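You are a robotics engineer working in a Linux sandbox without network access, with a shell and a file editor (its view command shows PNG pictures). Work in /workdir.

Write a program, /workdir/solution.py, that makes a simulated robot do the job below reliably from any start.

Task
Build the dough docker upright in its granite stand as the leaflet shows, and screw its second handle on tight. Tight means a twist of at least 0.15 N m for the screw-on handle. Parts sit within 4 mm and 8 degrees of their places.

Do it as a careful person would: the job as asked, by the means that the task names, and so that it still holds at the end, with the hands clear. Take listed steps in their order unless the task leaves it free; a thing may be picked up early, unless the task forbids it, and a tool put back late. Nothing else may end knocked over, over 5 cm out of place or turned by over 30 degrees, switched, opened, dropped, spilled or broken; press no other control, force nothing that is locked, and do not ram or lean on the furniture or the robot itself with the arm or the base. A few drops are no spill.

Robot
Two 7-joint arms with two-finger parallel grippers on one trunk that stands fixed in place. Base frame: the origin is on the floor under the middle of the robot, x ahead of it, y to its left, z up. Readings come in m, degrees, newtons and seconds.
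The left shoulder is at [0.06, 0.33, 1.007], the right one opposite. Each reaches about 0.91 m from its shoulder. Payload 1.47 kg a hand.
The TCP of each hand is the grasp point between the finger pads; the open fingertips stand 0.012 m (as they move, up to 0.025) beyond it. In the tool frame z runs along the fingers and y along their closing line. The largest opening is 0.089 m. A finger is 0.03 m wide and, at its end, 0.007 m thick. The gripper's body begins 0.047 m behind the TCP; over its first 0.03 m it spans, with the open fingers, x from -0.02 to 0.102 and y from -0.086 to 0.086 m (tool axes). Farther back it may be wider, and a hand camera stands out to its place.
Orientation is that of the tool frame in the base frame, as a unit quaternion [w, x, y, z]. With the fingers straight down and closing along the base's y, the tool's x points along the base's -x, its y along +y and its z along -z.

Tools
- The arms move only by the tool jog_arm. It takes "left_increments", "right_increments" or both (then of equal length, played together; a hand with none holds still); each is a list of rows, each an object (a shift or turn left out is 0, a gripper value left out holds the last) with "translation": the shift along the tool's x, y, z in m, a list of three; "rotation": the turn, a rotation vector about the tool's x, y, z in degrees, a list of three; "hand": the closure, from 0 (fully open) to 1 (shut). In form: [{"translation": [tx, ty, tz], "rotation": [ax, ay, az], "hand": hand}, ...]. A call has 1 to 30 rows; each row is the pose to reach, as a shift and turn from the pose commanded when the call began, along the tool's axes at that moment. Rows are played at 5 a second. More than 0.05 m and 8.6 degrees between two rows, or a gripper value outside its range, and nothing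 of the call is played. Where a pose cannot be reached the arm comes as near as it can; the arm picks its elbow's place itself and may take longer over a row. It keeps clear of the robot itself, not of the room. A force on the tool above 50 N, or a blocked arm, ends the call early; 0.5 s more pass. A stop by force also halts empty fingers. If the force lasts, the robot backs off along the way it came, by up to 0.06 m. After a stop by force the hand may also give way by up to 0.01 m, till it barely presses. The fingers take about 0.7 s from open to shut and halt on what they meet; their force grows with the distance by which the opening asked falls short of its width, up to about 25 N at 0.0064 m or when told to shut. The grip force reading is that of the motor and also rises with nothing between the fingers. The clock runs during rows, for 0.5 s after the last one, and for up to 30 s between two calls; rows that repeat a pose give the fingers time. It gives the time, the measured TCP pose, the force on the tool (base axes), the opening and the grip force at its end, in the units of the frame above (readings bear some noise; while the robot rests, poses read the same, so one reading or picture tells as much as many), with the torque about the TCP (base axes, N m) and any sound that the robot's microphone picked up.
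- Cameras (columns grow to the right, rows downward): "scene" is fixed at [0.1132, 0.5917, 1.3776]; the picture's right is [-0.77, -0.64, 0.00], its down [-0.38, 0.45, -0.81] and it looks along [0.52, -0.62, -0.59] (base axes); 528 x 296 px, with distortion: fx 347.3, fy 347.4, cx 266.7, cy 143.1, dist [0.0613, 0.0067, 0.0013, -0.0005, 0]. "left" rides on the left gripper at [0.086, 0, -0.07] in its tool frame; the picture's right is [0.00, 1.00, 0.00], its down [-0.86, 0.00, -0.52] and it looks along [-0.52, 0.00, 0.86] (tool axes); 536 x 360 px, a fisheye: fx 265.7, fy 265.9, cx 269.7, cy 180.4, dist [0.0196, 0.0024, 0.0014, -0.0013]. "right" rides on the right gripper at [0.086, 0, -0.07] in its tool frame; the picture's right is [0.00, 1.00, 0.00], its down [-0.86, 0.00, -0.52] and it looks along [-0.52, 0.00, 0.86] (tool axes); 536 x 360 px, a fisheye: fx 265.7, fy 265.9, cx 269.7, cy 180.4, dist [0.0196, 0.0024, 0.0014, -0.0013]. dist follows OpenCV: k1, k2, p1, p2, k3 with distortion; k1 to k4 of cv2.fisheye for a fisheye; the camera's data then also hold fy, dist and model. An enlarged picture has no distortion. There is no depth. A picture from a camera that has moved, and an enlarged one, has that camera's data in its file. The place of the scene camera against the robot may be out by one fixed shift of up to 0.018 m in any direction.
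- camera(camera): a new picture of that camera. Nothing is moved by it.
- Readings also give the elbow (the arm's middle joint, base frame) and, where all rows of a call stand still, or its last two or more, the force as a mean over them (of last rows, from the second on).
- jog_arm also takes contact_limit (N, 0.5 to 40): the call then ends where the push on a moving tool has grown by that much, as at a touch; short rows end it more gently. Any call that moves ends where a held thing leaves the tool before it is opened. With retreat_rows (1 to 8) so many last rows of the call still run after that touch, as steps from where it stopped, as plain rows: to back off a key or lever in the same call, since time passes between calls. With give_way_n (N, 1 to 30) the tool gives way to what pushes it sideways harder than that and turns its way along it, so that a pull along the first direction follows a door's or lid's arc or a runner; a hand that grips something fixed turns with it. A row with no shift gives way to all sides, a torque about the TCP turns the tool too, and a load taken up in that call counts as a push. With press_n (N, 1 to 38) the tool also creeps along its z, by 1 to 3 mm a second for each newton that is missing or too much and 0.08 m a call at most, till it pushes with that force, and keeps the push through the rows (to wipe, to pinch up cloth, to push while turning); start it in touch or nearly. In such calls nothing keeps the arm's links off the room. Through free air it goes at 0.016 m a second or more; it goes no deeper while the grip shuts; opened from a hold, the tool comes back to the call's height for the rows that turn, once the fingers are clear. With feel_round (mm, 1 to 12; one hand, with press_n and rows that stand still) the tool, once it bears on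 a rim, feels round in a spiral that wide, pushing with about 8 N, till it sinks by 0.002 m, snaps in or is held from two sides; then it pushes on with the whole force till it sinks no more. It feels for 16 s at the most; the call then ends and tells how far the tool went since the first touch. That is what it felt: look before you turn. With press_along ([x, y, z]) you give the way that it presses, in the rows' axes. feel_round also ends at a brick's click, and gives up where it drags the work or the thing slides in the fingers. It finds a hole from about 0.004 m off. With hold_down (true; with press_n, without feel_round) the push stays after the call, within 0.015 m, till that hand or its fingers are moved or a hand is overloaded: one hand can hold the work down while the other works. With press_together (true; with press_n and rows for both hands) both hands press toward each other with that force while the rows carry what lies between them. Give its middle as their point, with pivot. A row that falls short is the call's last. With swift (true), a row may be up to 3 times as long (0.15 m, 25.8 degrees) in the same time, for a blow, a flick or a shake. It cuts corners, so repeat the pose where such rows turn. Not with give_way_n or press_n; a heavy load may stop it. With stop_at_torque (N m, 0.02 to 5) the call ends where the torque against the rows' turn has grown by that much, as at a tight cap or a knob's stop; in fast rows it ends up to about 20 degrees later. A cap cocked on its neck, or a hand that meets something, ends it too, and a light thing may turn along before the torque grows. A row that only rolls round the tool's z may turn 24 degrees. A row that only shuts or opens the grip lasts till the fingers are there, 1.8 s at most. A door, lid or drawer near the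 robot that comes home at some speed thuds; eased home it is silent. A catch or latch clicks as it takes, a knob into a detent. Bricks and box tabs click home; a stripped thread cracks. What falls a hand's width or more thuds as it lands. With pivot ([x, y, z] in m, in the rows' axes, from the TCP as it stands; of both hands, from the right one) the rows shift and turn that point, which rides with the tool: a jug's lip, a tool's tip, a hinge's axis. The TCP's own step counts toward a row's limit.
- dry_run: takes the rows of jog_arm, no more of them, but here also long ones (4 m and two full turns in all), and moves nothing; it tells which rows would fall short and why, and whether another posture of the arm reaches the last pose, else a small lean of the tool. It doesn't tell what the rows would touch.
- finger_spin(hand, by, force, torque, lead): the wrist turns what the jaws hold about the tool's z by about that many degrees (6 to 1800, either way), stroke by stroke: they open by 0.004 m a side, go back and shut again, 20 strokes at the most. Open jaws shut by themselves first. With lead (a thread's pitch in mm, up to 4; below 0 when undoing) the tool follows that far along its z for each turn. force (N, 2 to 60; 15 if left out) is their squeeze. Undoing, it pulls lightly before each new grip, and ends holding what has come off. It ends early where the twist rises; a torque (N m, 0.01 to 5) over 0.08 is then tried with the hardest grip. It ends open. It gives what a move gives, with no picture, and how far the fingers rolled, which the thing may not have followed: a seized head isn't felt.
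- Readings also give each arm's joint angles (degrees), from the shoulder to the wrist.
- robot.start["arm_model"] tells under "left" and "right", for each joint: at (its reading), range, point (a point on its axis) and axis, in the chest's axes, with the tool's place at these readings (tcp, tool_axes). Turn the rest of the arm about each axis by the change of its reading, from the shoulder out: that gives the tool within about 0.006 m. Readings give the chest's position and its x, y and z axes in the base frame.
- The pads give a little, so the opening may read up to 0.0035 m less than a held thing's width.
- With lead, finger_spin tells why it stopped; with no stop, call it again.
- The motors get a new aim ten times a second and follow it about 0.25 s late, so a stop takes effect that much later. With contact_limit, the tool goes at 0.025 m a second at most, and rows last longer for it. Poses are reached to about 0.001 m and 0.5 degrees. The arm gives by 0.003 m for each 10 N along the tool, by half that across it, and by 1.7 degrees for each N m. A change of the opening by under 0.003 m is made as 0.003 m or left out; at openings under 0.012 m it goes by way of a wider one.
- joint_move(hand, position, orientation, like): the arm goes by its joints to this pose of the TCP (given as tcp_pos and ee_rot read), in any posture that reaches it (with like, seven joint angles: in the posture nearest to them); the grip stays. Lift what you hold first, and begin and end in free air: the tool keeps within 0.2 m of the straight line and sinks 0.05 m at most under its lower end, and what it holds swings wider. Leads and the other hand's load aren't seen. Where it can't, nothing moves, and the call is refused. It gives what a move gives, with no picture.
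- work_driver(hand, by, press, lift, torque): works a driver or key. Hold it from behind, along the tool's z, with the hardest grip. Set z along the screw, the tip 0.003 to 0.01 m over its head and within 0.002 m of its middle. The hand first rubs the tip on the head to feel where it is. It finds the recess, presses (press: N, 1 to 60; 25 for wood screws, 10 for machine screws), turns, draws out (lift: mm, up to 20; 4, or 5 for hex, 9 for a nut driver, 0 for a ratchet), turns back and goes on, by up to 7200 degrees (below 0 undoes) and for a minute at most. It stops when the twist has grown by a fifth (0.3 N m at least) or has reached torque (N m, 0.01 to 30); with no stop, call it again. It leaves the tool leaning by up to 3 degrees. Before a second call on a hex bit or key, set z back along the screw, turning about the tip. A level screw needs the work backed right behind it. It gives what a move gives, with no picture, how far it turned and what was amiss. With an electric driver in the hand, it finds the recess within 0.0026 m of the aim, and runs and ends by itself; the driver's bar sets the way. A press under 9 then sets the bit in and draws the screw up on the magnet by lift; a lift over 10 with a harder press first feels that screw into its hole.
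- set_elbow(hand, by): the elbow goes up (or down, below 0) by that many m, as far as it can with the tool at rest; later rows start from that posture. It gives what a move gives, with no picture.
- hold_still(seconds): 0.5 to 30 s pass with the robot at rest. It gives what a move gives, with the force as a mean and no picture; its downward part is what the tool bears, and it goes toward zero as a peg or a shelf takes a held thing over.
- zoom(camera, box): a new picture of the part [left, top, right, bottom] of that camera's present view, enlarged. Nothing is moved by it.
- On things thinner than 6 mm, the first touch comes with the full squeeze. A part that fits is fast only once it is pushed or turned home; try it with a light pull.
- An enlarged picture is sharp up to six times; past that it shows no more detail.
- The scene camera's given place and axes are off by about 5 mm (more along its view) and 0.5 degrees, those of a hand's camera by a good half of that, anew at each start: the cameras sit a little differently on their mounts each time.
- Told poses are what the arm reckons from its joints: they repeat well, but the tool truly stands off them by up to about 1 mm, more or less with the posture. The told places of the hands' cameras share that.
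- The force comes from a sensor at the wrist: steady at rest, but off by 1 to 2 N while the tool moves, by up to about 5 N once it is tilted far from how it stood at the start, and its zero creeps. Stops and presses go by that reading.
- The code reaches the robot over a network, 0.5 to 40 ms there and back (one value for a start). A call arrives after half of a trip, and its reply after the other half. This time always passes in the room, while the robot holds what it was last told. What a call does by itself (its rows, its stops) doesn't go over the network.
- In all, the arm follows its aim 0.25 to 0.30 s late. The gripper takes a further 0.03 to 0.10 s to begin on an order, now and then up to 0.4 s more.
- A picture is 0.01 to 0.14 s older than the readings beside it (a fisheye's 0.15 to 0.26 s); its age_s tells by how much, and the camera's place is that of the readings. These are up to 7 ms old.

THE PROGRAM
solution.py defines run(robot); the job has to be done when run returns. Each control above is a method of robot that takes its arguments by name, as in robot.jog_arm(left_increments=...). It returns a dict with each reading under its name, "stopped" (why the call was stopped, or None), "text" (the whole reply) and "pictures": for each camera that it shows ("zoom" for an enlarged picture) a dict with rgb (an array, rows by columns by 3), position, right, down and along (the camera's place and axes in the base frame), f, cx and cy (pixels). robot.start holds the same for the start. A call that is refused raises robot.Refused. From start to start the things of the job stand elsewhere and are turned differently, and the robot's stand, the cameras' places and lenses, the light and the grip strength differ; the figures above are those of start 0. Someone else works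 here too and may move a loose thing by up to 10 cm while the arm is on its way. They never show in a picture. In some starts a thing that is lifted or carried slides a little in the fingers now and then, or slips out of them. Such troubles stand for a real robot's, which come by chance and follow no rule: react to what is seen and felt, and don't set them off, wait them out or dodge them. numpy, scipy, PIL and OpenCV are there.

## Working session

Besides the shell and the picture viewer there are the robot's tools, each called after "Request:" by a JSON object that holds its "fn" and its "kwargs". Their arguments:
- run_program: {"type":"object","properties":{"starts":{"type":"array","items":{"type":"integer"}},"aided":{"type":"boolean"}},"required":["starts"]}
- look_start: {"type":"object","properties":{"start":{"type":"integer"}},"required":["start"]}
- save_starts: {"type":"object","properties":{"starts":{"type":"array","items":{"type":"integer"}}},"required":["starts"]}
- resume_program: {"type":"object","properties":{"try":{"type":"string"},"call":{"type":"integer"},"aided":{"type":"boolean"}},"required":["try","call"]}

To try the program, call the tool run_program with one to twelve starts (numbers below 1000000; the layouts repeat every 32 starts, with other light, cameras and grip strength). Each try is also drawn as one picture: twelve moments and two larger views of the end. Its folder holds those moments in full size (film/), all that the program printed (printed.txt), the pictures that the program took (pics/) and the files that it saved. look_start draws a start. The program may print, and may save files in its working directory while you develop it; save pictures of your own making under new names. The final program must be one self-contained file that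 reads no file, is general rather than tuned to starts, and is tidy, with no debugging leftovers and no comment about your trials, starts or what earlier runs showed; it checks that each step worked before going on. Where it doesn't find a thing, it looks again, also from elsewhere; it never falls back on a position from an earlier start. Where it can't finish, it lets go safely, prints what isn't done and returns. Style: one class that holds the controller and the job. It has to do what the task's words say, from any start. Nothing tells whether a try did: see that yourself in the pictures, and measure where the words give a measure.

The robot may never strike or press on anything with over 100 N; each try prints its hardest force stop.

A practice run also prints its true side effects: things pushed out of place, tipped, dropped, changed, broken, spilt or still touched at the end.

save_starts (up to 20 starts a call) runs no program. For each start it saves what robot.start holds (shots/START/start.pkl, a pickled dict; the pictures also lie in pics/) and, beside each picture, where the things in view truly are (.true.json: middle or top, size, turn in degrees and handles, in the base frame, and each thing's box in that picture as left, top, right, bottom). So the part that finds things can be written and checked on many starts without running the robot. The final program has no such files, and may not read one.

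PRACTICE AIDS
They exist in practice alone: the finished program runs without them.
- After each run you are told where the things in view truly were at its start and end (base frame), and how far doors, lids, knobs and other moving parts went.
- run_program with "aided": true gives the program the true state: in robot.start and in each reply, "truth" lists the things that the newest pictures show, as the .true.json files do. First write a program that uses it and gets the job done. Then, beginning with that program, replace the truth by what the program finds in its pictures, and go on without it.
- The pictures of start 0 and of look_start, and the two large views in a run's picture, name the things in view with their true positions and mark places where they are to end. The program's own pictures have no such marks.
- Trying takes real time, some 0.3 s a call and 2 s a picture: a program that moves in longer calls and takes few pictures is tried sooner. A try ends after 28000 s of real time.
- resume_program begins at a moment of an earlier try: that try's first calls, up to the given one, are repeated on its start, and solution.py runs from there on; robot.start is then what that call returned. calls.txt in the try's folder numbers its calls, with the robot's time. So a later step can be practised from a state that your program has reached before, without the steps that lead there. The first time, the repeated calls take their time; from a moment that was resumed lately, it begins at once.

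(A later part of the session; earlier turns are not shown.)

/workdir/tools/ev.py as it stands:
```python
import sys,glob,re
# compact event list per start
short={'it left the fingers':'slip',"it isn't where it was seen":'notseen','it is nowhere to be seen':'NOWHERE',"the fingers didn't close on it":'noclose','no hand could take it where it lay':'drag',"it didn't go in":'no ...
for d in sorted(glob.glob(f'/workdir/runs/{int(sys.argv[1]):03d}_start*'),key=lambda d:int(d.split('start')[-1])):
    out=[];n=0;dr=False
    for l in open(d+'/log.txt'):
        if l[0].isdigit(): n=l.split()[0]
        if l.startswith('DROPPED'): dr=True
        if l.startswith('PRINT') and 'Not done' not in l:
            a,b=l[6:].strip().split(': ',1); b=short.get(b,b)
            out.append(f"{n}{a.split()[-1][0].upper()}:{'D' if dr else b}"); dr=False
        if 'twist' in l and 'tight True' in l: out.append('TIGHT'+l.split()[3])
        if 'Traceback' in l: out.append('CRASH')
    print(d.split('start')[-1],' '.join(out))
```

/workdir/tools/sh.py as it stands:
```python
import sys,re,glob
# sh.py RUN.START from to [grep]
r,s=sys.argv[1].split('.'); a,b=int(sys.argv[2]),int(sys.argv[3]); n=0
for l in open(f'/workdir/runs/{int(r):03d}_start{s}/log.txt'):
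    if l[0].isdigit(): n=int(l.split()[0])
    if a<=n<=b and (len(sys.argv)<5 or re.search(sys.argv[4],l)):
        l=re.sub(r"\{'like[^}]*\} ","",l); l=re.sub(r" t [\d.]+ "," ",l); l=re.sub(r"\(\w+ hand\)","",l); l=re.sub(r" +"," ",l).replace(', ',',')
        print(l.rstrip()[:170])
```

Request:
{"fn": "run_program", "kwargs": {"starts": [16,17,18,19,103,110,70,105,47,109,97,98], "aided": true}}

```text
start 16: the program ran to its end; ended at 982 s after 543 calls; force stops 0; side effects: none; picture: runs/030_start16/film.png
truly, at the start (base frame, m): granite stand middle [0.653, 0.021, 0.761], turned -16.0 degrees; docker axle middle [0.889, -0.341, 0.845], turned -15.0 degrees; spiked wheel middle [0.525, 0.204, 0.751], turned 74.0 degrees; red spacer middle [0.568, -0.183, 0.752], turned 38.0 degrees; spiked wheel middle [0.576, 0.31, 0.752], turned -7.0 degrees; red spacer middle [0.662, -0.435, 0.751], turned -11.0 degrees; spiked wheel middle [0.59, 0.403, 0.752], turned -90.0 degrees; red spacer middle [0.66, -0.382, 0.752], turned 145.0 degrees; spiked wheel middle [0.618, 0.196, 0.752], turned 14.0 degrees; red spacer middle [0.55, -0.337, 0.752], turned 68.0 degrees; spiked wheel middle [0.721, 0.309, 0.752], turned 62.0 degrees; red spacer middle [0.645, -0.327, 0.752], turned -23.0 degrees; spiked wheel middle [0.704, 0.204, 0.752], turned -27.0 degrees; red spacer middle [0.72, -0.419, 0.752], turned -111.0 degrees; spiked wheel middle [0.79, 0.422, 0.752], turned 38.0 degrees; steel collar middle [0.711, -0.283, 0.752], turned -104.0 degrees
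truly, at the end (base frame, m): granite stand middle [0.653, 0.021, 0.761], turned -16.0 degrees; docker axle middle [0.653, 0.021, 0.853], turned 71.0 degrees; spiked wheel middle [0.652, 0.021, 0.934], turned 101.0 degrees; red spacer middle [0.653, 0.021, 0.836], turned 102.0 degrees; spiked wheel middle [0.653, 0.021, 0.899], turned 40.0 degrees; red spacer middle [0.653, 0.021, 0.925], turned 58.0 degrees; spiked wheel middle [0.653, 0.02, 0.845], turned -42.0 degrees; red spacer middle [0.653, 0.021, 0.89], turned -124.0 degrees; spiked wheel middle [0.652, 0.022, 0.863], turned -74.0 degrees; red spacer middle [0.653, 0.021, 0.872], turned 16.0 degrees; spiked wheel middle [0.652, 0.021, 0.827], turned 69.0 degrees; red spacer middle [0.653, 0.021, 0.854], turned -56.0 degrees; spiked wheel middle [0.653, 0.021, 0.881], turned -109.0 degrees; red spacer middle [0.653, 0.021, 0.907], turned -124.0 degrees; spiked wheel middle [0.653, 0.021, 0.916], turned 11.0 degrees; steel collar middle [0.653, 0.021, 0.943], turned -32.0 degrees

start 17: the program ran to its end; ended at 1374 s after 716 calls; force stops 0; side effects: none; picture: runs/030_start17/film.png
truly, at the start (base frame, m): granite stand middle [0.682, -0.096, 0.761], turned 18.0 degrees; docker axle middle [0.805, -0.494, 0.853], turned -90.0 degrees; spiked wheel middle [0.557, 0.191, 0.752], turned -93.0 degrees; red spacer middle [0.566, -0.272, 0.752], turned 97.0 degrees; spiked wheel middle [0.59, 0.265, 0.752], turned -90.0 degrees; red spacer middle [0.592, -0.363, 0.752], turned 132.0 degrees; spiked wheel middle [0.52, 0.337, 0.75], turned 83.0 degrees; red spacer middle [0.596, -0.461, 0.752], turned 110.0 degrees; spiked wheel middle [0.725, 0.142, 0.752], turned 175.0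 degrees; red spacer middle [0.681, -0.255, 0.752], turned -121.0 degrees; spiked wheel middle [0.69, 0.265, 0.752], turned -90.0 degrees; red spacer middle [0.72, -0.418, 0.752], turned -77.0 degrees; spiked wheel middle [0.689, 0.397, 0.752], turned 108.0 degrees; red spacer middle [0.658, -0.493, 0.752], turned 109.0 degrees; spiked wheel middle [0.792, 0.242, 0.752], turned 60.0 degrees; steel collar middle [0.684, -0.336, 0.752], turned 120.0 degrees
truly, at the end (base frame, m): granite stand middle [0.682, -0.096, 0.761], turned 18.0 degrees; docker axle middle [0.682, -0.096, 0.853], turned 14.0 degrees; spiked wheel middle [0.682, -0.096, 0.845], turned -112.0 degrees; spiked wheel middle [0.682, -0.095, 0.863], turned 165.0 degrees; spiked wheel middle [0.682, -0.096, 0.934], turned 75.0 degrees; spiked wheel middle [0.682, -0.095, 0.881], turned 105.0 degrees; spiked wheel middle [0.682, -0.096, 0.827], turned -76.0 degrees; spiked wheel middle [0.682, -0.096, 0.916], turned 74.0 degrees; red spacer middle [0.682, -0.096, 0.925], turned -164.0 degrees; spiked wheel middle [0.682, -0.096, 0.899], turned -16.0 degrees; steel collar middle [0.682, -0.096, 0.943], turned -172.0 degrees; screw-on handle middle [0.682, -0.096, 0.985], turned -150.0 degrees; parts board middle [0.682, -0.383, 0.759], turned -89.0 degrees

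start 18: the program ran to its end; ended at 1728 s after 790 calls; force stops 0; side effects: none; picture: runs/030_start18/film.png
truly, at the start (base frame, m): granite stand middle [0.604, -0.013, 0.761], turned 53.0 degrees; docker axle middle [0.927, -0.413, 0.758], turned -2.0 degrees; spiked wheel middle [0.485, 0.208, 0.752], turned -16.0 degrees; red spacer middle [0.667, -0.186, 0.752], turned 144.0 degrees; spiked wheel middle [0.47, 0.322, 0.75], turned -29.0 degrees; red spacer middle [0.585, -0.263, 0.752], turned -34.0 degrees; spiked wheel middle [0.492, 0.413, 0.752], turned 52.0 degrees; red spacer middle [0.606, -0.381, 0.752], turned -58.0 degrees; spiked wheel middle [0.601, 0.217, 0.752], turned 167.0 degrees; red spacer middle [0.486, -0.358, 0.752], turned -5.0 degrees; spiked wheel middle [0.64, 0.315, 0.752], turned -90.0 degrees; red spacer middle [0.667, -0.241, 0.752], turned 21.0 degrees; spiked wheel middle [0.613, 0.413, 0.752], turned 87.0 degrees; red spacer middle [0.564, -0.182, 0.751], turned -164.0 degrees; spiked wheel middle [0.728, 0.277, 0.752], turned 92.0 degrees; steel collar middle [0.477, -0.216, 0.752], turned -17.0 degrees
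truly, at the end (base frame, m): granite stand middle [0.603, -0.013, 0.761], turned 53.0 degrees; docker axle middle [0.603, -0.013, 0.853], turned 50.0 degrees; spiked wheel middle [0.604, -0.013, 0.881], turned -101.0 degrees; red spacer middle [0.603, -0.014, 0.836], turned -160.0 degrees; spiked wheel middle [0.603, -0.013, 0.934], turned -11.0 degrees; red spacer middle [0.604, -0.013, 0.925], turned -101.0 degrees; spiked wheel middle [0.603, -0.013, 0.916], turned -70.0 degrees; red spacer middle [0.604, -0.013, 0.854], turned -106.0 degrees; spiked wheel middle [0.603, -0.013, 0.827], turned 79.0 degrees; red spacer middle [0.603, -0.013, 0.872], turned 110.0 degrees; spiked wheel middle [0.604, -0.013, 0.845], turned -34.0 degrees; red spacer middle [0.604, -0.013, 0.907], turned 85.0 degrees; spiked wheel middle [0.604, -0.013, 0.863], turned -12.0 degrees; red spacer middle [0.603, -0.013, 0.89], turned 122.0 degrees; spiked wheel middle [0.603, -0.013, 0.899], turned 109.0 degrees; steel collar middle [0.603, -0.013, 0.943], turned 99.0 degrees

start 19: the program ran to its end; ended at 1106 s after 577 calls; force stops 0; side effects: none; picture: runs/030_start19/film.png
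truly, at the start (base frame, m): granite stand middle [0.577, 0.031, 0.761], turned -6.0 degrees; docker axle middle [0.757, -0.463, 0.805], turned -71.0 degrees; spiked wheel middle [0.451, 0.252, 0.752], turned -29.0 degrees; red spacer middle [0.436, -0.304, 0.752], turned 95.0 degrees; spiked wheel middle [0.447, 0.377, 0.752], turned -99.0 degrees; red spacer middle [0.561, -0.128, 0.752], turned 22.0 degrees; spiked wheel middle [0.477, 0.493, 0.752], turned 5.0 degrees; red spacer middle [0.536, -0.375, 0.752], turned -164.0 degrees; spiked wheel middle [0.59, 0.277, 0.752], turned -90.0 degrees; red spacer middle [0.537, -0.21, 0.752], turned -180.0 degrees; spiked wheel middle [0.627, 0.36, 0.752], turned 141.0 degrees; red spacer middle [0.591, -0.348, 0.752], turned -43.0 degrees; spiked wheel middle [0.604, 0.486, 0.752], turned -123.0 degrees; red spacer middle [0.484, -0.217, 0.752], turned 179.0 degrees; spiked wheel middle [0.726, 0.418, 0.752], turned 172.0 degrees; steel collar middle [0.594, -0.223, 0.752], turned -46.0 degrees
truly, at the end (base frame, m): granite stand middle [0.577, 0.031, 0.761], turned -6.0 degrees; docker axle middle [0.577, 0.031, 0.853], turned 80.0 degrees; spiked wheel middle [0.577, 0.031, 0.881], turned -70.0 degrees; red spacer middle [0.577, 0.031, 0.89], turned 115.0 degrees; spiked wheel middle [0.577, 0.031, 0.934], turned 140.0 degrees; red spacer middle [0.577, 0.031, 0.907], turned -41.0 degrees; spiked wheel middle [0.577, 0.031, 0.916], turned -130.0 degrees; red spacer middle [0.577, 0.031, 0.925], turned -64.0 degrees; spiked wheel middle [0.577, 0.031, 0.899], turned 169.0 degrees; red spacer middle [0.577, 0.031, 0.854], turned 127.0 degrees; spiked wheel middle [0.577, 0.032, 0.827], turned 47.0 degrees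; red spacer middle [0.577, 0.03, 0.872], turned -82.0 degrees; spiked wheel middle [0.577, 0.031, 0.863], turned -97.0 degrees; red spacer middle [0.577, 0.031, 0.836], turned 119.0 degrees; spiked wheel middle [0.577, 0.032, 0.845], turned 168.0 degrees; steel collar middle [0.578, 0.031, 0.943], turned 46.0 degrees

start 103: the program ran to its end; ended at 968 s after 525 calls; force stops 0; side effects: none; picture: runs/030_start103/film.png
truly, at the start (base frame, m): granite stand middle [0.532, 0.075, 0.761], turned 90.0 degrees; docker axle middle [0.644, -0.143, 0.853], turned -45.0 degrees; spiked wheel middle [0.386, 0.246, 0.752], turned -177.0 degrees; red spacer middle [0.382, -0.271, 0.752], turned 143.0 degrees; spiked wheel middle [0.403, 0.356, 0.752], turned -122.0 degrees; red spacer middle [0.518, -0.187, 0.752], turned -16.0 degrees; spiked wheel middle [0.376, 0.478, 0.751], turned 104.0 degrees; red spacer middle [0.584, -0.163, 0.752], turned -34.0 degrees; spiked wheel middle [0.521, 0.23, 0.751], turned -44.0 degrees; red spacer middle [0.577, -0.251, 0.752], turned -4.0 degrees; spiked wheel middle [0.544, 0.332, 0.752], turned -134.0 degrees; red spacer middle [0.438, -0.341, 0.752], turned -180.0 degrees; spiked wheel middle [0.523, 0.481, 0.752], turned 3.0 degrees; red spacer middle [0.376, -0.189, 0.752], turned 87.0 degrees; spiked wheel middle [0.641, 0.318, 0.752], turned 151.0 degrees; steel collar middle [0.494, -0.402, 0.744], turned 151.0 degrees
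truly, at the end (base frame, m): granite stand middle [0.532, 0.075, 0.761], turned 90.0 degrees; docker axle middle [0.532, 0.075, 0.853], turned -93.0 degrees; spiked wheel middle [0.532, 0.076, 0.916], turned -153.0 degrees; red spacer middle [0.532, 0.076, 0.89], turned 141.0 degrees; spiked wheel middle [0.532, 0.075, 0.899], turned -153.0 degrees; red spacer middle [0.533, 0.076, 0.836], turned 85.0 degrees; spiked wheel middle [0.532, 0.076, 0.934], turned -94.0 degrees; red spacer middle [0.532, 0.075, 0.907], turned -81.0 degrees; spiked wheel middle [0.532, 0.076, 0.863], turned 59.0 degrees; red spacer middle [0.532, 0.076, 0.872], turned -54.0 degrees; spiked wheel middle [0.532, 0.076, 0.845], turned -60.0 degrees; red spacer middle [0.532, 0.076, 0.925], turned 135.0 degrees; spiked wheel middle [0.533, 0.076, 0.881], turned 58.0 degrees; red spacer middle [0.532, 0.076, 0.854], turned 48.0 degrees; spiked wheel middle [0.532, 0.076, 0.827], turned -153.0 degrees; steel collar middle [0.532, 0.076, 0.943], turned -82.0 degrees

start 110: the program ran to its end; ended at 1096 s after 593 calls; force stops 0; side effects: none; picture: runs/030_start110/film.png
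truly, at the start (base frame, m): granite stand middle [0.644, -0.178, 0.761], turned -125.0 degrees; docker axle middle [0.793, -0.575, 0.853], turned 81.0 degrees; spiked wheel middle [0.53, 0.057, 0.752], turned -88.0 degrees; red spacer middle [0.545, -0.325, 0.749], turned 40.0 degrees; spiked wheel middle [0.544, 0.147, 0.752], turned -142.0 degrees; red spacer middle [0.539, -0.403, 0.752], turned -154.0 degrees; spiked wheel middle [0.48, 0.249, 0.752], turned 68.0 degrees; red spacer middle [0.643, -0.452, 0.752], turned -128.0 degrees; spiked wheel middle [0.631, 0.043, 0.752], turned -31.0 degrees; red spacer middle [0.478, -0.543, 0.752], turned -25.0 degrees; spiked wheel middle [0.681, 0.14, 0.752], turned 137.0 degrees; red spacer middle [0.68, -0.598, 0.751], turned -7.0 degrees; spiked wheel middle [0.65, 0.237, 0.752], turned -154.0 degrees; red spacer middle [0.574, -0.475, 0.752], turned -66.0 degrees; spiked wheel middle [0.781, 0.171, 0.752], turned 142.0 degrees; steel collar middle [0.562, -0.593, 0.752], turned 137.0 degrees
truly, at the end (base frame, m): granite stand middle [0.644, -0.178, 0.761], turned -125.0 degrees; docker axle middle [0.644, -0.178, 0.853], turned 141.0 degrees; spiked wheel middle [0.645, -0.178, 0.863], turned 171.0 degrees; red spacer middle [0.645, -0.179, 0.89], turned -60.0 degrees; spiked wheel middle [0.645, -0.178, 0.845], turned 151.0 degrees; red spacer middle [0.645, -0.178, 0.907], turned -60.0 degrees; spiked wheel middle [0.644, -0.179, 0.934], turned -70.0 degrees; spiked wheel middle [0.645, -0.179, 0.899], turned -71.0 degrees; spiked wheel middle [0.644, -0.178, 0.881], turned 81.0 degrees; red spacer middle [0.644, -0.178, 0.925], turned 36.0 degrees; spiked wheel middle [0.645, -0.178, 0.827], turned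 112.0 degrees; spiked wheel middle [0.644, -0.179, 0.916], turned 171.0 degrees; steel collar middle [0.644, -0.178, 0.943], turned 94.0 degrees; screw-on handle middle [0.644, -0.178, 0.985], turned -175.0 degrees; parts board middle [0.64, -0.465, 0.759], turned -90.0 degrees

start 70: the program ran to its end; ended at 1207 s after 638 calls; force stops 0; side effects: none; picture: runs/030_start70/film.png
truly, at the start (base frame, m): granite stand middle [0.587, 0.05, 0.761], turned 127.0 degrees; docker axle middle [0.656, -0.522, 0.821], turned -85.0 degrees; spiked wheel middle [0.387, 0.189, 0.752], turned 176.0 degrees; red spacer middle [0.476, -0.243, 0.752], turned 4.0 degrees; spiked wheel middle [0.423, 0.276, 0.752], turned 31.0 degrees; red spacer middle [0.55, -0.291, 0.752], turned -137.0 degrees; spiked wheel middle [0.418, 0.433, 0.752], turned -58.0 degrees; red spacer middle [0.523, -0.182, 0.75], turned 58.0 degrees; spiked wheel middle [0.527, 0.21, 0.752], turned -137.0 degrees; red spacer middle [0.573, -0.438, 0.752], turned -36.0 degrees; spiked wheel middle [0.54, 0.315, 0.752], turned -90.0 degrees; red spacer middle [0.601, -0.297, 0.752], turned 173.0 degrees; spiked wheel middle [0.561, 0.385, 0.752], turned 2.0 degrees; red spacer middle [0.508, -0.355, 0.752], turned -50.0 degrees; spiked wheel middle [0.656, 0.325, 0.752], turned 180.0 degrees; steel collar middle [0.371, -0.319, 0.75], turned -141.0 degrees
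truly, at the end (base frame, m): granite stand middle [0.587, 0.05, 0.761], turned 127.0 degrees; docker axle middle [0.587, 0.05, 0.853], turned 33.0 degrees; spiked wheel middle [0.587, 0.05, 0.934], turned -179.0 degrees; spiked wheel middle [0.586, 0.05, 0.916], turned 3.0 degrees; red spacer middle [0.587, 0.05, 0.872], turned 160.0 degrees; spiked wheel middle [0.587, 0.05, 0.899], turned -29.0 degrees; spiked wheel middle [0.587, 0.05, 0.845], turned -86.0 degrees; red spacer middle [0.586, 0.05, 0.89], turned 86.0 degrees; spiked wheel middle [0.587, 0.05, 0.863], turned 154.0 degrees; red spacer middle [0.587, 0.05, 0.925], turned 128.0 degrees; spiked wheel middle [0.587, 0.05, 0.881], turned 34.0 degrees; red spacer middle [0.587, 0.05, 0.907], turned -98.0 degrees; spiked wheel middle [0.587, 0.05, 0.827], turned -148.0 degrees; steel collar middle [0.587, 0.05, 0.943], turned -48.0 degrees; screw-on handle middle [0.587, 0.05, 0.985], turned 152.0 degrees; parts board middle [0.539, -0.317, 0.759], turned -90.0 degrees

start 105: the program ran to its end; ended at 1132 s after 599 calls; force stops 0; side effects: none; picture: runs/030_start105/film.png
truly, at the start (base frame, m): granite stand middle [0.688, 0.095, 0.761], turned 144.0 degrees; docker axle middle [0.801, -0.009, 0.758], turned -85.0 degrees; spiked wheel middle [0.596, 0.249, 0.752], turned -180.0 degrees; red spacer middle [0.584, -0.215, 0.752], turned 56.0 degrees; spiked wheel middle [0.528, 0.354, 0.752], turned 92.0 degrees; red spacer middle [0.736, -0.313, 0.752], turned -27.0 degrees; spiked wheel middle [0.55, 0.462, 0.752], turned 129.0 degrees; red spacer middle [0.586, -0.292, 0.752], turned 160.0 degrees; spiked wheel middle [0.708, 0.275, 0.752], turned -97.0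 degrees; red spacer middle [0.523, -0.207, 0.75], turned 57.0 degrees; spiked wheel middle [0.673, 0.351, 0.752], turned -93.0 degrees; red spacer middle [0.649, -0.323, 0.752], turned -113.0 degrees; spiked wheel middle [0.706, 0.47, 0.752], turned 177.0 degrees; red spacer middle [0.727, -0.255, 0.752], turned 43.0 degrees; spiked wheel middle [0.786, 0.445, 0.752], turned -141.0 degrees; steel collar middle [0.688, -0.4, 0.751], turned -100.0 degrees
truly, at the end (base frame, m): granite stand middle [0.688, 0.095, 0.761], turned 144.0 degrees; docker axle middle [0.688, 0.095, 0.853], turned 141.0 degrees; spiked wheel middle [0.688, 0.096, 0.863], turned 80.0 degrees; red spacer middle [0.689, 0.096, 0.89], turned 71.0 degrees; spiked wheel middle [0.689, 0.096, 0.916], turned 141.0 degrees; red spacer middle [0.689, 0.095, 0.854], turned 22.0 degrees; spiked wheel middle [0.689, 0.095, 0.881], turned 172.0 degrees; red spacer middle [0.689, 0.096, 0.925], turned 123.0 degrees; spiked wheel middle [0.689, 0.096, 0.845], turned -68.0 degrees; red spacer middle [0.688, 0.096, 0.836], turned 176.0 degrees; spiked wheel middle [0.689, 0.096, 0.827], turned 171.0 degrees; red spacer middle [0.689, 0.096, 0.872], turned -20.0 degrees; spiked wheel middle [0.689, 0.096, 0.899], turned 81.0 degrees; red spacer middle [0.689, 0.096, 0.907], turned 122.0 degrees; spiked wheel middle [0.689, 0.096, 0.934], turned 171.0 degrees; steel collar middle [0.689, 0.096, 0.943], turned -4.0 degrees

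start 47: the program ran to its end; ended at 1329 s after 795 calls; force stops 0; side effects: none; picture: runs/030_start47/film.png
truly, at the start (base frame, m): granite stand middle [0.729, 0.024, 0.761], turned -1.0 degrees; docker axle middle [0.82, -0.31, 0.845], turned -102.0 degrees; spiked wheel middle [0.527, 0.203, 0.752], turned 90.0 degrees; red spacer middle [0.582, -0.326, 0.752], turned -76.0 degrees; spiked wheel middle [0.49, 0.309, 0.752], turned -14.0 degrees; red spacer middle [0.473, -0.255, 0.75], turned -107.0 degrees; spiked wheel middle [0.567, 0.397, 0.752], turned -86.0 degrees; red spacer middle [0.529, -0.428, 0.752], turned -73.0 degrees; spiked wheel middle [0.644, 0.177, 0.75], turned -119.0 degrees; red spacer middle [0.486, -0.202, 0.752], turned -1.0 degrees; spiked wheel middle [0.703, 0.309, 0.752], turned -5.0 degrees; red spacer middle [0.694, -0.264, 0.752], turned 151.0 degrees; spiked wheel middle [0.688, 0.42, 0.752], turned -21.0 degrees; red spacer middle [0.691, -0.349, 0.752], turned 119.0 degrees; spiked wheel middle [0.727, 0.197, 0.752], turned 9.0 degrees; steel collar middle [0.627, -0.394, 0.752], turned -120.0 degrees
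truly, at the end (base frame, m): granite stand middle [0.729, 0.024, 0.761], turned -1.0 degrees; docker axle middle [0.729, 0.024, 0.853], turned -94.0 degrees; spiked wheel middle [0.729, 0.025, 0.845], turned 170.0 degrees; red spacer middle [0.729, 0.025, 0.872], turned 16.0 degrees; spiked wheel middle [0.729, 0.025, 0.899], turned 49.0 degrees; spiked wheel middle [0.729, 0.025, 0.916], turned -36.0 degrees; red spacer middle [0.729, 0.025, 0.907], turned -108.0 degrees; spiked wheel middle [0.729, 0.025, 0.934], turned -96.0 degrees; red spacer middle [0.729, 0.025, 0.854], turned -19.0 degrees; spiked wheel middle [0.729, 0.025, 0.827], turned 46.0 degrees; red spacer middle [0.729, 0.024, 0.925], turned -114.0 degrees; spiked wheel middle [0.729, 0.025, 0.881], turned -103.0 degrees; red spacer middle [0.729, 0.025, 0.89], turned -175.0 degrees; spiked wheel middle [0.729, 0.025, 0.863], turned -34.0 degrees; steel collar middle [0.729, 0.025, 0.943], turned -108.0 degrees; screw-on handle middle [0.729, 0.024, 0.985], turned -169.0 degrees

start 109: the program ran to its end; ended at 962 s after 525 calls; force stops 0; side effects: none; picture: runs/030_start109/film.png
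truly, at the start (base frame, m): granite stand middle [0.641, -0.038, 0.761], turned 93.0 degrees; docker axle middle [0.799, -0.307, 0.845], turned 119.0 degrees; spiked wheel middle [0.424, 0.19, 0.751], turned -90.0 degrees; red spacer middle [0.643, -0.35, 0.752], turned 75.0 degrees; spiked wheel middle [0.428, 0.333, 0.752], turned 1.0 degrees; red spacer middle [0.422, -0.179, 0.744], turned 127.0 degrees; spiked wheel middle [0.439, 0.416, 0.752], turned 1.0 degrees; red spacer middle [0.558, -0.204, 0.751], turned -168.0 degrees; spiked wheel middle [0.544, 0.2, 0.752], turned -52.0 degrees; red spacer middle [0.615, -0.198, 0.75], turned 66.0 degrees; spiked wheel middle [0.561, 0.358, 0.752], turned 179.0 degrees; red spacer middle [0.476, -0.246, 0.752], turned 18.0 degrees; spiked wheel middle [0.622, 0.443, 0.752], turned 83.0 degrees; red spacer middle [0.622, -0.301, 0.752], turned 177.0 degrees; spiked wheel middle [0.715, 0.372, 0.752], turned 34.0 degrees; steel collar middle [0.453, -0.418, 0.752], turned -98.0 degrees
truly, at the end (base frame, m): granite stand middle [0.641, -0.038, 0.761], turned 92.0 degrees; docker axle middle [0.641, -0.038, 0.853], turned 179.0 degrees; spiked wheel middle [0.641, -0.038, 0.899], turned 119.0 degrees; red spacer middle [0.641, -0.038, 0.89], turned 179.0 degrees; spiked wheel middle [0.641, -0.038, 0.916], turned -1.0 degrees; red spacer middle [0.641, -0.038, 0.872], turned -134.0 degrees; spiked wheel middle [0.641, -0.038, 0.934], turned 29.0 degrees; red spacer middle [0.641, -0.037, 0.907], turned 146.0 degrees; spiked wheel middle [0.641, -0.038, 0.845], turned -5.0 degrees; red spacer middle [0.641, -0.038, 0.836], turned 47.0 degrees; spiked wheel middle [0.641, -0.038, 0.863], turned -149.0 degrees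; red spacer middle [0.641, -0.037, 0.854], turned 120.0 degrees; spiked wheel middle [0.641, -0.038, 0.881], turned 89.0 degrees; red spacer middle [0.641, -0.038, 0.925], turned 143.0 degrees; spiked wheel middle [0.641, -0.038, 0.827], turned -60.0 degrees; steel collar middle [0.641, -0.038, 0.943], turned 27.0 degrees

start 97: the program ran to its end; ended at 978 s after 540 calls; force stops 0; side effects: none; picture: runs/030_start97/film.png
truly, at the start (base frame, m): granite stand middle [0.642, 0.01, 0.761], turned 27.0 degrees; docker axle middle [0.725, -0.256, 0.853], turned 148.0 degrees; spiked wheel middle [0.455, 0.217, 0.752], turned 129.0 degrees; red spacer middle [0.605, -0.303, 0.752], turned -101.0 degrees; spiked wheel middle [0.49, 0.315, 0.752], turned -90.0 degrees; red spacer middle [0.449, -0.309, 0.752], turned 28.0 degrees; spiked wheel middle [0.424, 0.406, 0.751], turned -20.0 degrees; red spacer middle [0.506, -0.4, 0.752], turned -63.0 degrees; spiked wheel middle [0.55, 0.207, 0.752], turned -57.0 degrees; red spacer middle [0.591, -0.451, 0.75], turned 97.0 degrees; spiked wheel middle [0.566, 0.309, 0.752], turned 167.0 degrees; red spacer middle [0.634, -0.205, 0.752], turned -120.0 degrees; spiked wheel middle [0.524, 0.434, 0.752], turned 49.0 degrees; red spacer middle [0.595, -0.4, 0.752], turned 44.0 degrees; spiked wheel middle [0.67, 0.377, 0.752], turned -32.0 degrees; steel collar middle [0.433, -0.395, 0.752], turned -134.0 degrees
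truly, at the end (base frame, m): granite stand middle [0.642, 0.01, 0.761], turned 27.0 degrees; docker axle middle [0.642, 0.01, 0.853], turned -156.0 degrees; spiked wheel middle [0.642, 0.01, 0.916], turned -157.0 degrees; red spacer middle [0.642, 0.009, 0.907], turned -154.0 degrees; spiked wheel middle [0.642, 0.01, 0.863], turned 171.0 degrees; red spacer middle [0.642, 0.01, 0.854], turned 53.0 degrees; spiked wheel middle [0.642, 0.01, 0.934], turned -67.0 degrees; red spacer middle [0.642, 0.01, 0.872], turned -117.0 degrees; spiked wheel middle [0.642, 0.009, 0.827], turned 23.0 degrees; red spacer middle [0.642, 0.01, 0.925], turned 160.0 degrees; spiked wheel middle [0.642, 0.01, 0.881], turned -129.0 degrees; red spacer middle [0.642, 0.01, 0.89], turned -176.0 degrees; spiked wheel middle [0.641, 0.01, 0.899], turned -67.0 degrees; red spacer middle [0.642, 0.009, 0.836], turned 2.0 degrees; spiked wheel middle [0.642, 0.01, 0.845], turned -127.0 degrees; steel collar middle [0.642, 0.01, 0.943], turned 175.0 degrees

start 98: the program ran to its end; ended at 980 s after 540 calls; force stops 0; side effects: none; picture: runs/030_start98/film.png
truly, at the start (base frame, m): granite stand middle [0.596, -0.088, 0.761], turned 72.0 degrees; docker axle middle [0.776, -0.398, 0.845], turned -115.0 degrees; spiked wheel middle [0.44, 0.187, 0.752], turned -57.0 degrees; red spacer middle [0.544, -0.368, 0.752], turned -178.0 degrees; spiked wheel middle [0.444, 0.294, 0.752], turned -30.0 degrees; red spacer middle [0.637, -0.352, 0.752], turned -36.0 degrees; spiked wheel middle [0.451, 0.394, 0.752], turned 138.0 degrees; red spacer middle [0.423, -0.466, 0.75], turned -82.0 degrees; spiked wheel middle [0.545, 0.185, 0.752], turned -179.0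 degrees; red spacer middle [0.471, -0.383, 0.752], turned 171.0 degrees; spiked wheel middle [0.546, 0.267, 0.752], turned 21.0 degrees; red spacer middle [0.552, -0.247, 0.752], turned -51.0 degrees; spiked wheel middle [0.556, 0.401, 0.752], turned 11.0 degrees; red spacer middle [0.522, -0.466, 0.752], turned 45.0 degrees; spiked wheel middle [0.719, 0.222, 0.752], turned -130.0 degrees; steel collar middle [0.47, -0.239, 0.752], turned 4.0 degrees
truly, at the end (base frame, m): granite stand middle [0.596, -0.088, 0.761], turned 72.0 degrees; docker axle middle [0.596, -0.088, 0.853], turned -111.0 degrees; spiked wheel middle [0.596, -0.088, 0.899], turned 10.0 degrees; red spacer middle [0.596, -0.088, 0.854], turned -57.0 degrees; spiked wheel middle [0.596, -0.088, 0.916], turned -50.0 degrees; red spacer middle [0.596, -0.089, 0.89], turned -76.0 degrees; spiked wheel middle [0.596, -0.088, 0.934], turned 10.0 degrees; red spacer middle [0.596, -0.088, 0.925], turned -74.0 degrees; spiked wheel middle [0.596, -0.089, 0.845], turned -111.0 degrees; red spacer middle [0.595, -0.088, 0.836], turned -71.0 degrees; spiked wheel middle [0.595, -0.088, 0.827], turned 73.0 degrees; red spacer middle [0.596, -0.088, 0.907], turned -120.0 degrees; spiked wheel middle [0.596, -0.088, 0.881], turned -108.0 degrees; red spacer middle [0.597, -0.088, 0.872], turned 7.0 degrees; spiked wheel middle [0.596, -0.088, 0.863], turned 159.0 degrees; steel collar middle [0.596, -0.088, 0.943], turned 102.0 degrees
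```

```bash
cd /workdir; python tools/ev.py 30 | cut -c1-420; for d in runs/030_start*; do echo $d $(grep -c "Not done" $d/log.txt) $(grep "turn_down" $d/log.txt | tail -1) strokes $(grep -c turn_down $d/log.txt) refused $(grep -c REFUSED $d/log.txt); done
```

```text
16 TIGHT0.55
17 48A:noin 54A:noin 60A:noin 67A:noin 74A:noin 81A:noin 88A:noin 333S:slip 389W:slip 445S:slip TIGHT0.73
18 41A:drag 72A:drag 104A:drag 135A:drag 166A:drag 197A:drag 228A:drag TIGHT0.79
19 38A:gone 65A:gone TIGHT0.83
47 70W:slip 372C:slip 475H:it missed the stud TIGHT0.50
70 50A:noin 56A:noin 62A:noin 69A:noin 76A:noin 83A:noin 90A:noin 439H:gone TIGHT0.77
97 TIGHT0.75
98 TIGHT0.52
103 TIGHT0.53
105 397H:drag TIGHT0.57
109 TIGHT0.87
110 110W:noclose 280W:slip TIGHT0.55
runs/030_start103 0 > turn_down twist 0.53 borne 16 tight True cpu 0.1 strokes 24 refused 0
runs/030_start105 0 > turn_down twist 0.57 borne 16 tight True cpu 0.1 strokes 24 refused 0
runs/030_start109 0 > turn_down twist 0.87 borne 16 tight True cpu 0.1 strokes 24 refused 1
runs/030_start110 0 > turn_down twist 0.55 borne 16 tight True cpu 0.1 strokes 24 refused 0
runs/030_start16 0 > turn_down twist 0.55 borne 14 tight True cpu 0.1 strokes 24 refused 0
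runs/030_start17 0 > turn_down twist 0.73 borne 12 tight True cpu 0.1 strokes 24 refused 1
runs/030_start18 0 > turn_down twist 0.79 borne 18 tight True cpu 0.0 strokes 24 refused 0
runs/030_start19 0 > turn_down twist 0.83 borne 14 tight True cpu 0.1 strokes 24 refused 1
runs/030_start47 0 > turn_down twist 0.50 borne 16 tight True cpu 0.0 strokes 24 refused 0
runs/030_start70 0 > turn_down twist 0.77 borne 20 tight True cpu 0.1 strokes 24 refused 0
runs/030_start97 0 > turn_down twist 0.75 borne 16 tight True cpu 0.1 strokes 24 refused 1
runs/030_start98 0 > turn_down twist 0.52 borne 12 tight True cpu 0.0 strokes 24 refused 0
```

```bash
cd /workdir; for s in 17 70; do python tools/sh.py 30.$s 30 125 'PRINT|in_fing|level_fit|contact|plan_|settled' | cut -c1-135 | head -42; echo; done
```

```text
 settled axle [ 0.8042 -0.4937 0.8532] sup 0.56 tilt 0.0 hd -28.9 ERR [-0.8 0.3 0.2] T0 Y-90.0
 > plan_pick axle w 0.01 right cost 0.16 tilt 25 at [-0.0036 -0.001 0.193 ] cpu 1.4
 settled axle [ 0.8046 -0.4926 0.8532] sup 0.53 tilt 0.0 hd -20.9 ERR [-0.4 1.4 0.2] T0 Y-90.0
41 jog_arm r {'contact_limit': 5,'n': 8} [0.8006,-0.4917,0.9413] q [-11,43,-1,68,0,44,2] w 0.036 F [-0.3,0.1,-0.1] Tz -0.01
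 > plan_delivery final True cost 0.10 place [ 0.6804 -0.0944 0.748 ] q [ 18. 11. 0. 108. 10. 36. -21.] cpu 0.1
 in_fingers axle [ 0.6424 -0.1184 0.8994] sup 0.55 tilt 0.2 hd 18.2 ERR [-1.6 0.6 0.4] T0 Y-44.0
 level_fit granite stand [ 0.6806 -0.095 0.761 ] sup 0.81 tilt 0.0 hd 17.4 ERR [-1.4 1. -0. ] T0 Y18.0
48 jog_arm r {'contact_limit': 9,'n': 13} [0.6778,-0.0972,0.9731] q [18,20,1,99,8,37,-19] w 0.0099 F [-0.1,0.2,0.1] Tz 0.0 STOP stopped
PRINT axle: it didn't go in
 > plan_delivery final True cost 0.16 place [ 0.6806 -0.095 0.748 ] q [ 17. 12. -0. 107. 14. 38. -31.] cpu 0.1
 in_fingers axle [ 0.6441 -0.1235 0.8995] sup 0.54 tilt 0.3 hd 17.0 ERR [-1.9 -0.5 -0.5] T0 Y-38.0
 level_fit granite stand [ 0.6801 -0.0956 0.761 ] sup 0.82 tilt 0.0 hd 17.4 ERR [-1.9 0.4 -0. ] T0 Y18.0
54 jog_arm r {'contact_limit': 9,'n': 13} [0.6795,-0.0962,0.9736] q [16,21,3,98,11,38,-27] w 0.0099 F [0.0,0.4,0.3] Tz 0.0 STOP stopped
PRINT axle: it didn't go in
 > plan_delivery final True cost 0.37 place [ 0.6801 -0.0956 0.748 ] q [ 20. 11. 0. 109. 5. 35. -10.] cpu 0.2
 in_fingers axle [ 0.6384 -0.1167 0.8994] sup 0.56 tilt 0.5 hd 16.3 ERR [-2.6 0.3 -0.6] T1 Y-51.0
 level_fit granite stand [ 0.6803 -0.0955 0.761 ] sup 0.81 tilt 0.0 hd 17.4 ERR [-1.7 0.5 -0. ] T0 Y18.0
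60 jog_arm r {'contact_limit': 9,'n': 13} [0.6783,-0.0969,0.9748] q [20,20,0,99,4,36,-9] w 0.0099 F [0.0,0.5,0.3] Tz -0.04 STOP stopped
PRINT axle: it didn't go in
 > plan_delivery final True cost 1.16 place [ 0.6803 -0.0955 0.748 ] q [ 33. 30. -0. 77. -26. 70. 87.] cpu 0.1
 in_fingers axle [ 0.6475 -0.0631 0.8996] sup 0.52 tilt 0.1 hd -74.0 ERR [-2.5 0.9 -0.4] T1 Y-123.0
 level_fit granite stand [ 0.6812 -0.0948 0.761 ] sup 0.83 tilt 0.0 hd 17.5 ERR [-0.8 1.2 -0. ] T0 Y18.0
67 jog_arm r {'contact_limit': 9,'n': 13} [0.6823,-0.0942,0.9738] q [31,34,-3,74,-24,67,82] w 0.0099 F [-0.5,-0.5,0.0] Tz 0.01 STOP sto
PRINT axle: it didn't go in
 > plan_delivery final True cost 0.13 place [ 0.6812 -0.0948 0.748 ] q [ 21. 11. -0. 109. -0. 35. 1.] cpu 0.2
 in_fingers axle [ 0.6387 -0.1103 0.8998] sup 0.57 tilt 0.4 hd 18.5 ERR [-2.3 -0.3 -0.2] T2 Y-57.0
 level_fit granite stand [ 0.6803 -0.0956 0.761 ] sup 0.82 tilt 0.0 hd 17.4 ERR [-1.7 0.4 -0. ] T0 Y18.0
74 jog_arm r {'contact_limit': 9,'n': 13} [0.679,-0.097,0.9716] q [21,20,0,100,0,34,1] w 0.0096 F [0.0,0.8,-0.2] Tz 0.0 STOP stopped in
PRINT axle: it didn't go in
 > plan_delivery final True cost 0.74 place [ 0.6803 -0.0956 0.748 ] q [ 32. 27. -0. 82. -27. 65. 82.] cpu 0.1
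 in_fingers axle [ 0.6461 -0.0678 0.8984] sup 0.54 tilt 0.7 hd -73.2 ERR [-2.9 1.2 -0.6] T1 Y-118.0
 level_fit granite stand [ 0.6809 -0.0948 0.761 ] sup 0.81 tilt 0.0 hd 17.5 ERR [-1.1 1.2 -0. ] T0 Y18.0
81 jog_arm r {'contact_limit': 9,'n': 13} [0.6813,-0.0929,0.9748] q [29,31,-2,78,-25,63,78] w 0.0096 F [-0.3,-0.3,0.0] Tz 0.01 STOP sto
PRINT axle: it didn't go in
 > plan_delivery final True cost 0.71 place [ 0.6809 -0.0948 0.748 ] q [ 8. 43. 0. 55. 24. 86. -99.] cpu 0.1
 in_fingers axle [ 0.6916 -0.1391 0.8993] sup 0.61 tilt 0.5 hd 107.7 ERR [-0.4 -2.1 0.3] T2 Y26.0
 level_fit granite stand [ 0.6808 -0.0965 0.761 ] sup 0.82 tilt 0.0 hd 17.5 ERR [-1.2 -0.5 -0. ] T0 Y18.0
88 jog_arm r {'contact_limit': 9,'n': 13} [0.6817,-0.0956,0.9714] q [12,41,1,60,24,80,-97] w 0.0096 F [-0.4,0.0,-0.3] Tz -0.05 STOP sto
PRINT axle: it didn't go in
 > plan_delivery final False cost 0.52 place [0.5609 0.0189 0.74 ] q [ 38. 12. -0. 106. -18. 42. 41.] cpu 0.6
 in_fingers axle [0.5607 0.0184 0.9032] sup 0.47 tilt 0.4 hd -28.8 ERR [-3.3 -0.6 -0.8] T1 Y-70.0
95 jog_arm r {'contact_limit': 2.5,'n': 16} [0.5601,0.0197,0.9332] q [39,15,-2,111,-22,33,45] w 0.0096 F [-0.4,0.0,0.3] Tz -0.02 STOP s

 settled axle [ 0.6548 -0.5243 0.8215] sup 0.68 tilt 46.7 hd -87.8 ERR [-1.2 -2.3 0.5] T46 Y-85.0
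 > plan_pick None cpu 0.2
 > plan_pick axle w 0.01 right cost 1.77 tilt 75 at [-0.0143 0. 0.1088] cpu 3.3
 settled axle [ 0.656 -0.524 0.8226] sup 0.57 tilt 45.6 hd -88.6 ERR [ 0. -2. 1.6] T46 Y-85.0
42 jog_arm r {'contact_limit': 5,'n': 8} [0.656,-0.5171,0.8355] q [-7,35,-2,95,-37,50,104] w 0.0356 F [-0.1,-0.3,0.0] Tz -0.01
 > plan_delivery final True cost 0.28 place [0.5871 0.0492 0.748 ] q [ 35. 27. -0. 159. -2. -82. -0.] cpu 0.2
 in_fingers axle [ 0.4608 -0.0442 0.8992] sup 0.68 tilt 0.5 hd 36.6 ERR [ 0.8 -1.2 0.2] T0 Y38.0
 level_fit granite stand [0.5867 0.0489 0.761 ] sup 0.60 tilt 0.0 hd 36.9 ERR [-0.3 -1.1 0. ] T0 Y127.0
50 jog_arm r {'contact_limit': 9,'n': 13} [0.5753,0.0395,0.8868] q [34,40,1,128,-2,-63,0] w 0.01 F [0.3,-0.1,-1.4] Tz 0.01 STOP stopped
PRINT axle: it didn't go in
 > plan_delivery final True cost 0.33 place [0.5867 0.0489 0.748 ] q [ 23. 28. -0. 158. -20. -81. -2.] cpu 0.2
 in_fingers axle [ 0.4707 -0.0582 0.8991] sup 0.73 tilt 0.2 hd 36.7 ERR [ 0.7 -1.2 0.1] T1 Y44.0
 level_fit granite stand [0.5864 0.0482 0.761 ] sup 0.55 tilt 0.0 hd 36.8 ERR [-0.6 -1.8 -0. ] T0 Y127.0
56 jog_arm r {'contact_limit': 9,'n': 13} [0.5764,0.0387,0.8876] q [26,41,5,127,-13,-63,-1] w 0.01 F [0.2,0.0,-0.8] Tz -0.05 STOP stopp
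PRINT axle: it didn't go in
 > plan_delivery final True cost 1.00 place [0.5864 0.0482 0.748 ] q [ 45. 28. -0. 159. 14. -82. 1.] cpu 0.1
 in_fingers axle [ 0.4501 -0.0325 0.899 ] sup 0.72 tilt 0.4 hd 36.7 ERR [ 1.1 -1.5 1. ] T0 Y32.0
 level_fit granite stand [0.5863 0.0485 0.761 ] sup 0.60 tilt 0.0 hd 36.8 ERR [-0.7 -1.5 -0. ] T0 Y127.0
62 jog_arm r {'contact_limit': 9,'n': 13} [0.5733,0.0403,0.8867] q [41,42,-1,127,10,-65,-2] w 0.01 F [2.3,1.4,-0.4] Tz 0.04 STOP stoppe
PRINT axle: it didn't go in
 > plan_delivery final True cost 1.86 place [0.5863 0.0485 0.748 ] q [ 73. 63. -0. 55. -65. 104. 124.] cpu 0.2
 in_fingers axle [0.4669 0.1536 0.8992] sup 0.74 tilt 0.3 hd -53.4 ERR [ 0.9 -0.4 1.2] T1 Y-38.0
 level_fit granite stand [0.5876 0.0491 0.761 ] sup 0.59 tilt 0.0 hd 36.6 ERR [ 0.6 -0.9 -0. ] T0 Y127.0
69 jog_arm r {'contact_limit': 9,'n': 13} [0.5779,0.0594,0.89] q [60,52,-4,75,-70,87,127] w 0.01 F [-0.4,-0.8,-0.6] Tz -0.03 STOP stopp
PRINT axle: it didn't go in
 > plan_delivery final True cost 1.56 place [0.5876 0.0491 0.748 ] q [ -1. 67. 0. 47. 65. 106. -121.] cpu 0.1
 in_fingers axle [ 0.6535 -0.0944 0.8991] sup 0.61 tilt 0.1 hd 126.7 ERR [ 0.5 -1.4 0.1] T0 Y118.0
 level_fit granite stand [0.5867 0.0472 0.761 ] sup 0.60 tilt 0.0 hd 37.0 ERR [-0.3 -2.8 -0. ] T0 Y127.0
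76 jog_arm r {'contact_limit': 9,'n': 13} [0.5941,0.0338,0.8879] q [9,55,6,72,67,88,-127] w 0.01 F [-0.1,-0.3,1.0] Tz -0.05 STOP stoppe
PRINT axle: it didn't go in
 > plan_delivery final True cost 2.76 place [0.5867 0.0472 0.748 ] q [ 73. 51. -0. 75. -67. 95. 129.] cpu 0.1
 in_fingers axle [0.4574 0.1375 0.8993] sup 0.67 tilt 0.3 hd -53.0 ERR [ 0.4 -0.5 1.3] T0 Y-31.0
 level_fit granite stand [0.5883 0.0489 0.761 ] sup 0.60 tilt 0.0 hd 36.8 ERR [ 1.3 -1.1 -0. ] T0 Y127.0
83 jog_arm r {'contact_limit': 9,'n': 13} [0.5764,0.0587,0.8906] q [62,47,-6,85,-73,79,129] w 0.01 F [-0.4,-1.0,-0.7] Tz -0.06 STOP sto
PRINT axle: it didn't go in
 > plan_delivery final True cost 1.16 place [0.5883 0.0489 0.748 ] q [ -2. 55. 0. 68. 66. 98. -127.] cpu 0.2
 in_fingers axle [ 0.639 -0.0992 0.8992] sup 0.63 tilt 0.2 hd 127.0 ERR [ 1. -1.2 0.2] T0 Y113.0
 level_fit granite stand [0.5871 0.0479 0.761 ] sup 0.57 tilt 0.0 hd 36.2 ERR [ 0.1 -2.1 -0. ] T0 Y127.0
90 jog_arm r {'contact_limit': 9,'n': 13} [0.5926,0.0343,0.8892] q [9,48,7,82,71,81,-129] w 0.01 F [-0.5,-0.5,0.2] Tz -0.03 STOP stoppe
PRINT axle: it didn't go in
 > plan_delivery final False cost 1.40 place [0.4586 0.1237 0.74 ] q [ 44. 33. 0. 138. -10. -66. 1.] cpu 0.6
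 in_fingers axle [0.4587 0.124 0.9031] sup 0.74 tilt 0.8 hd 29.8 ERR [ 1.7 -1. 0.1] T0 Y59.0
```

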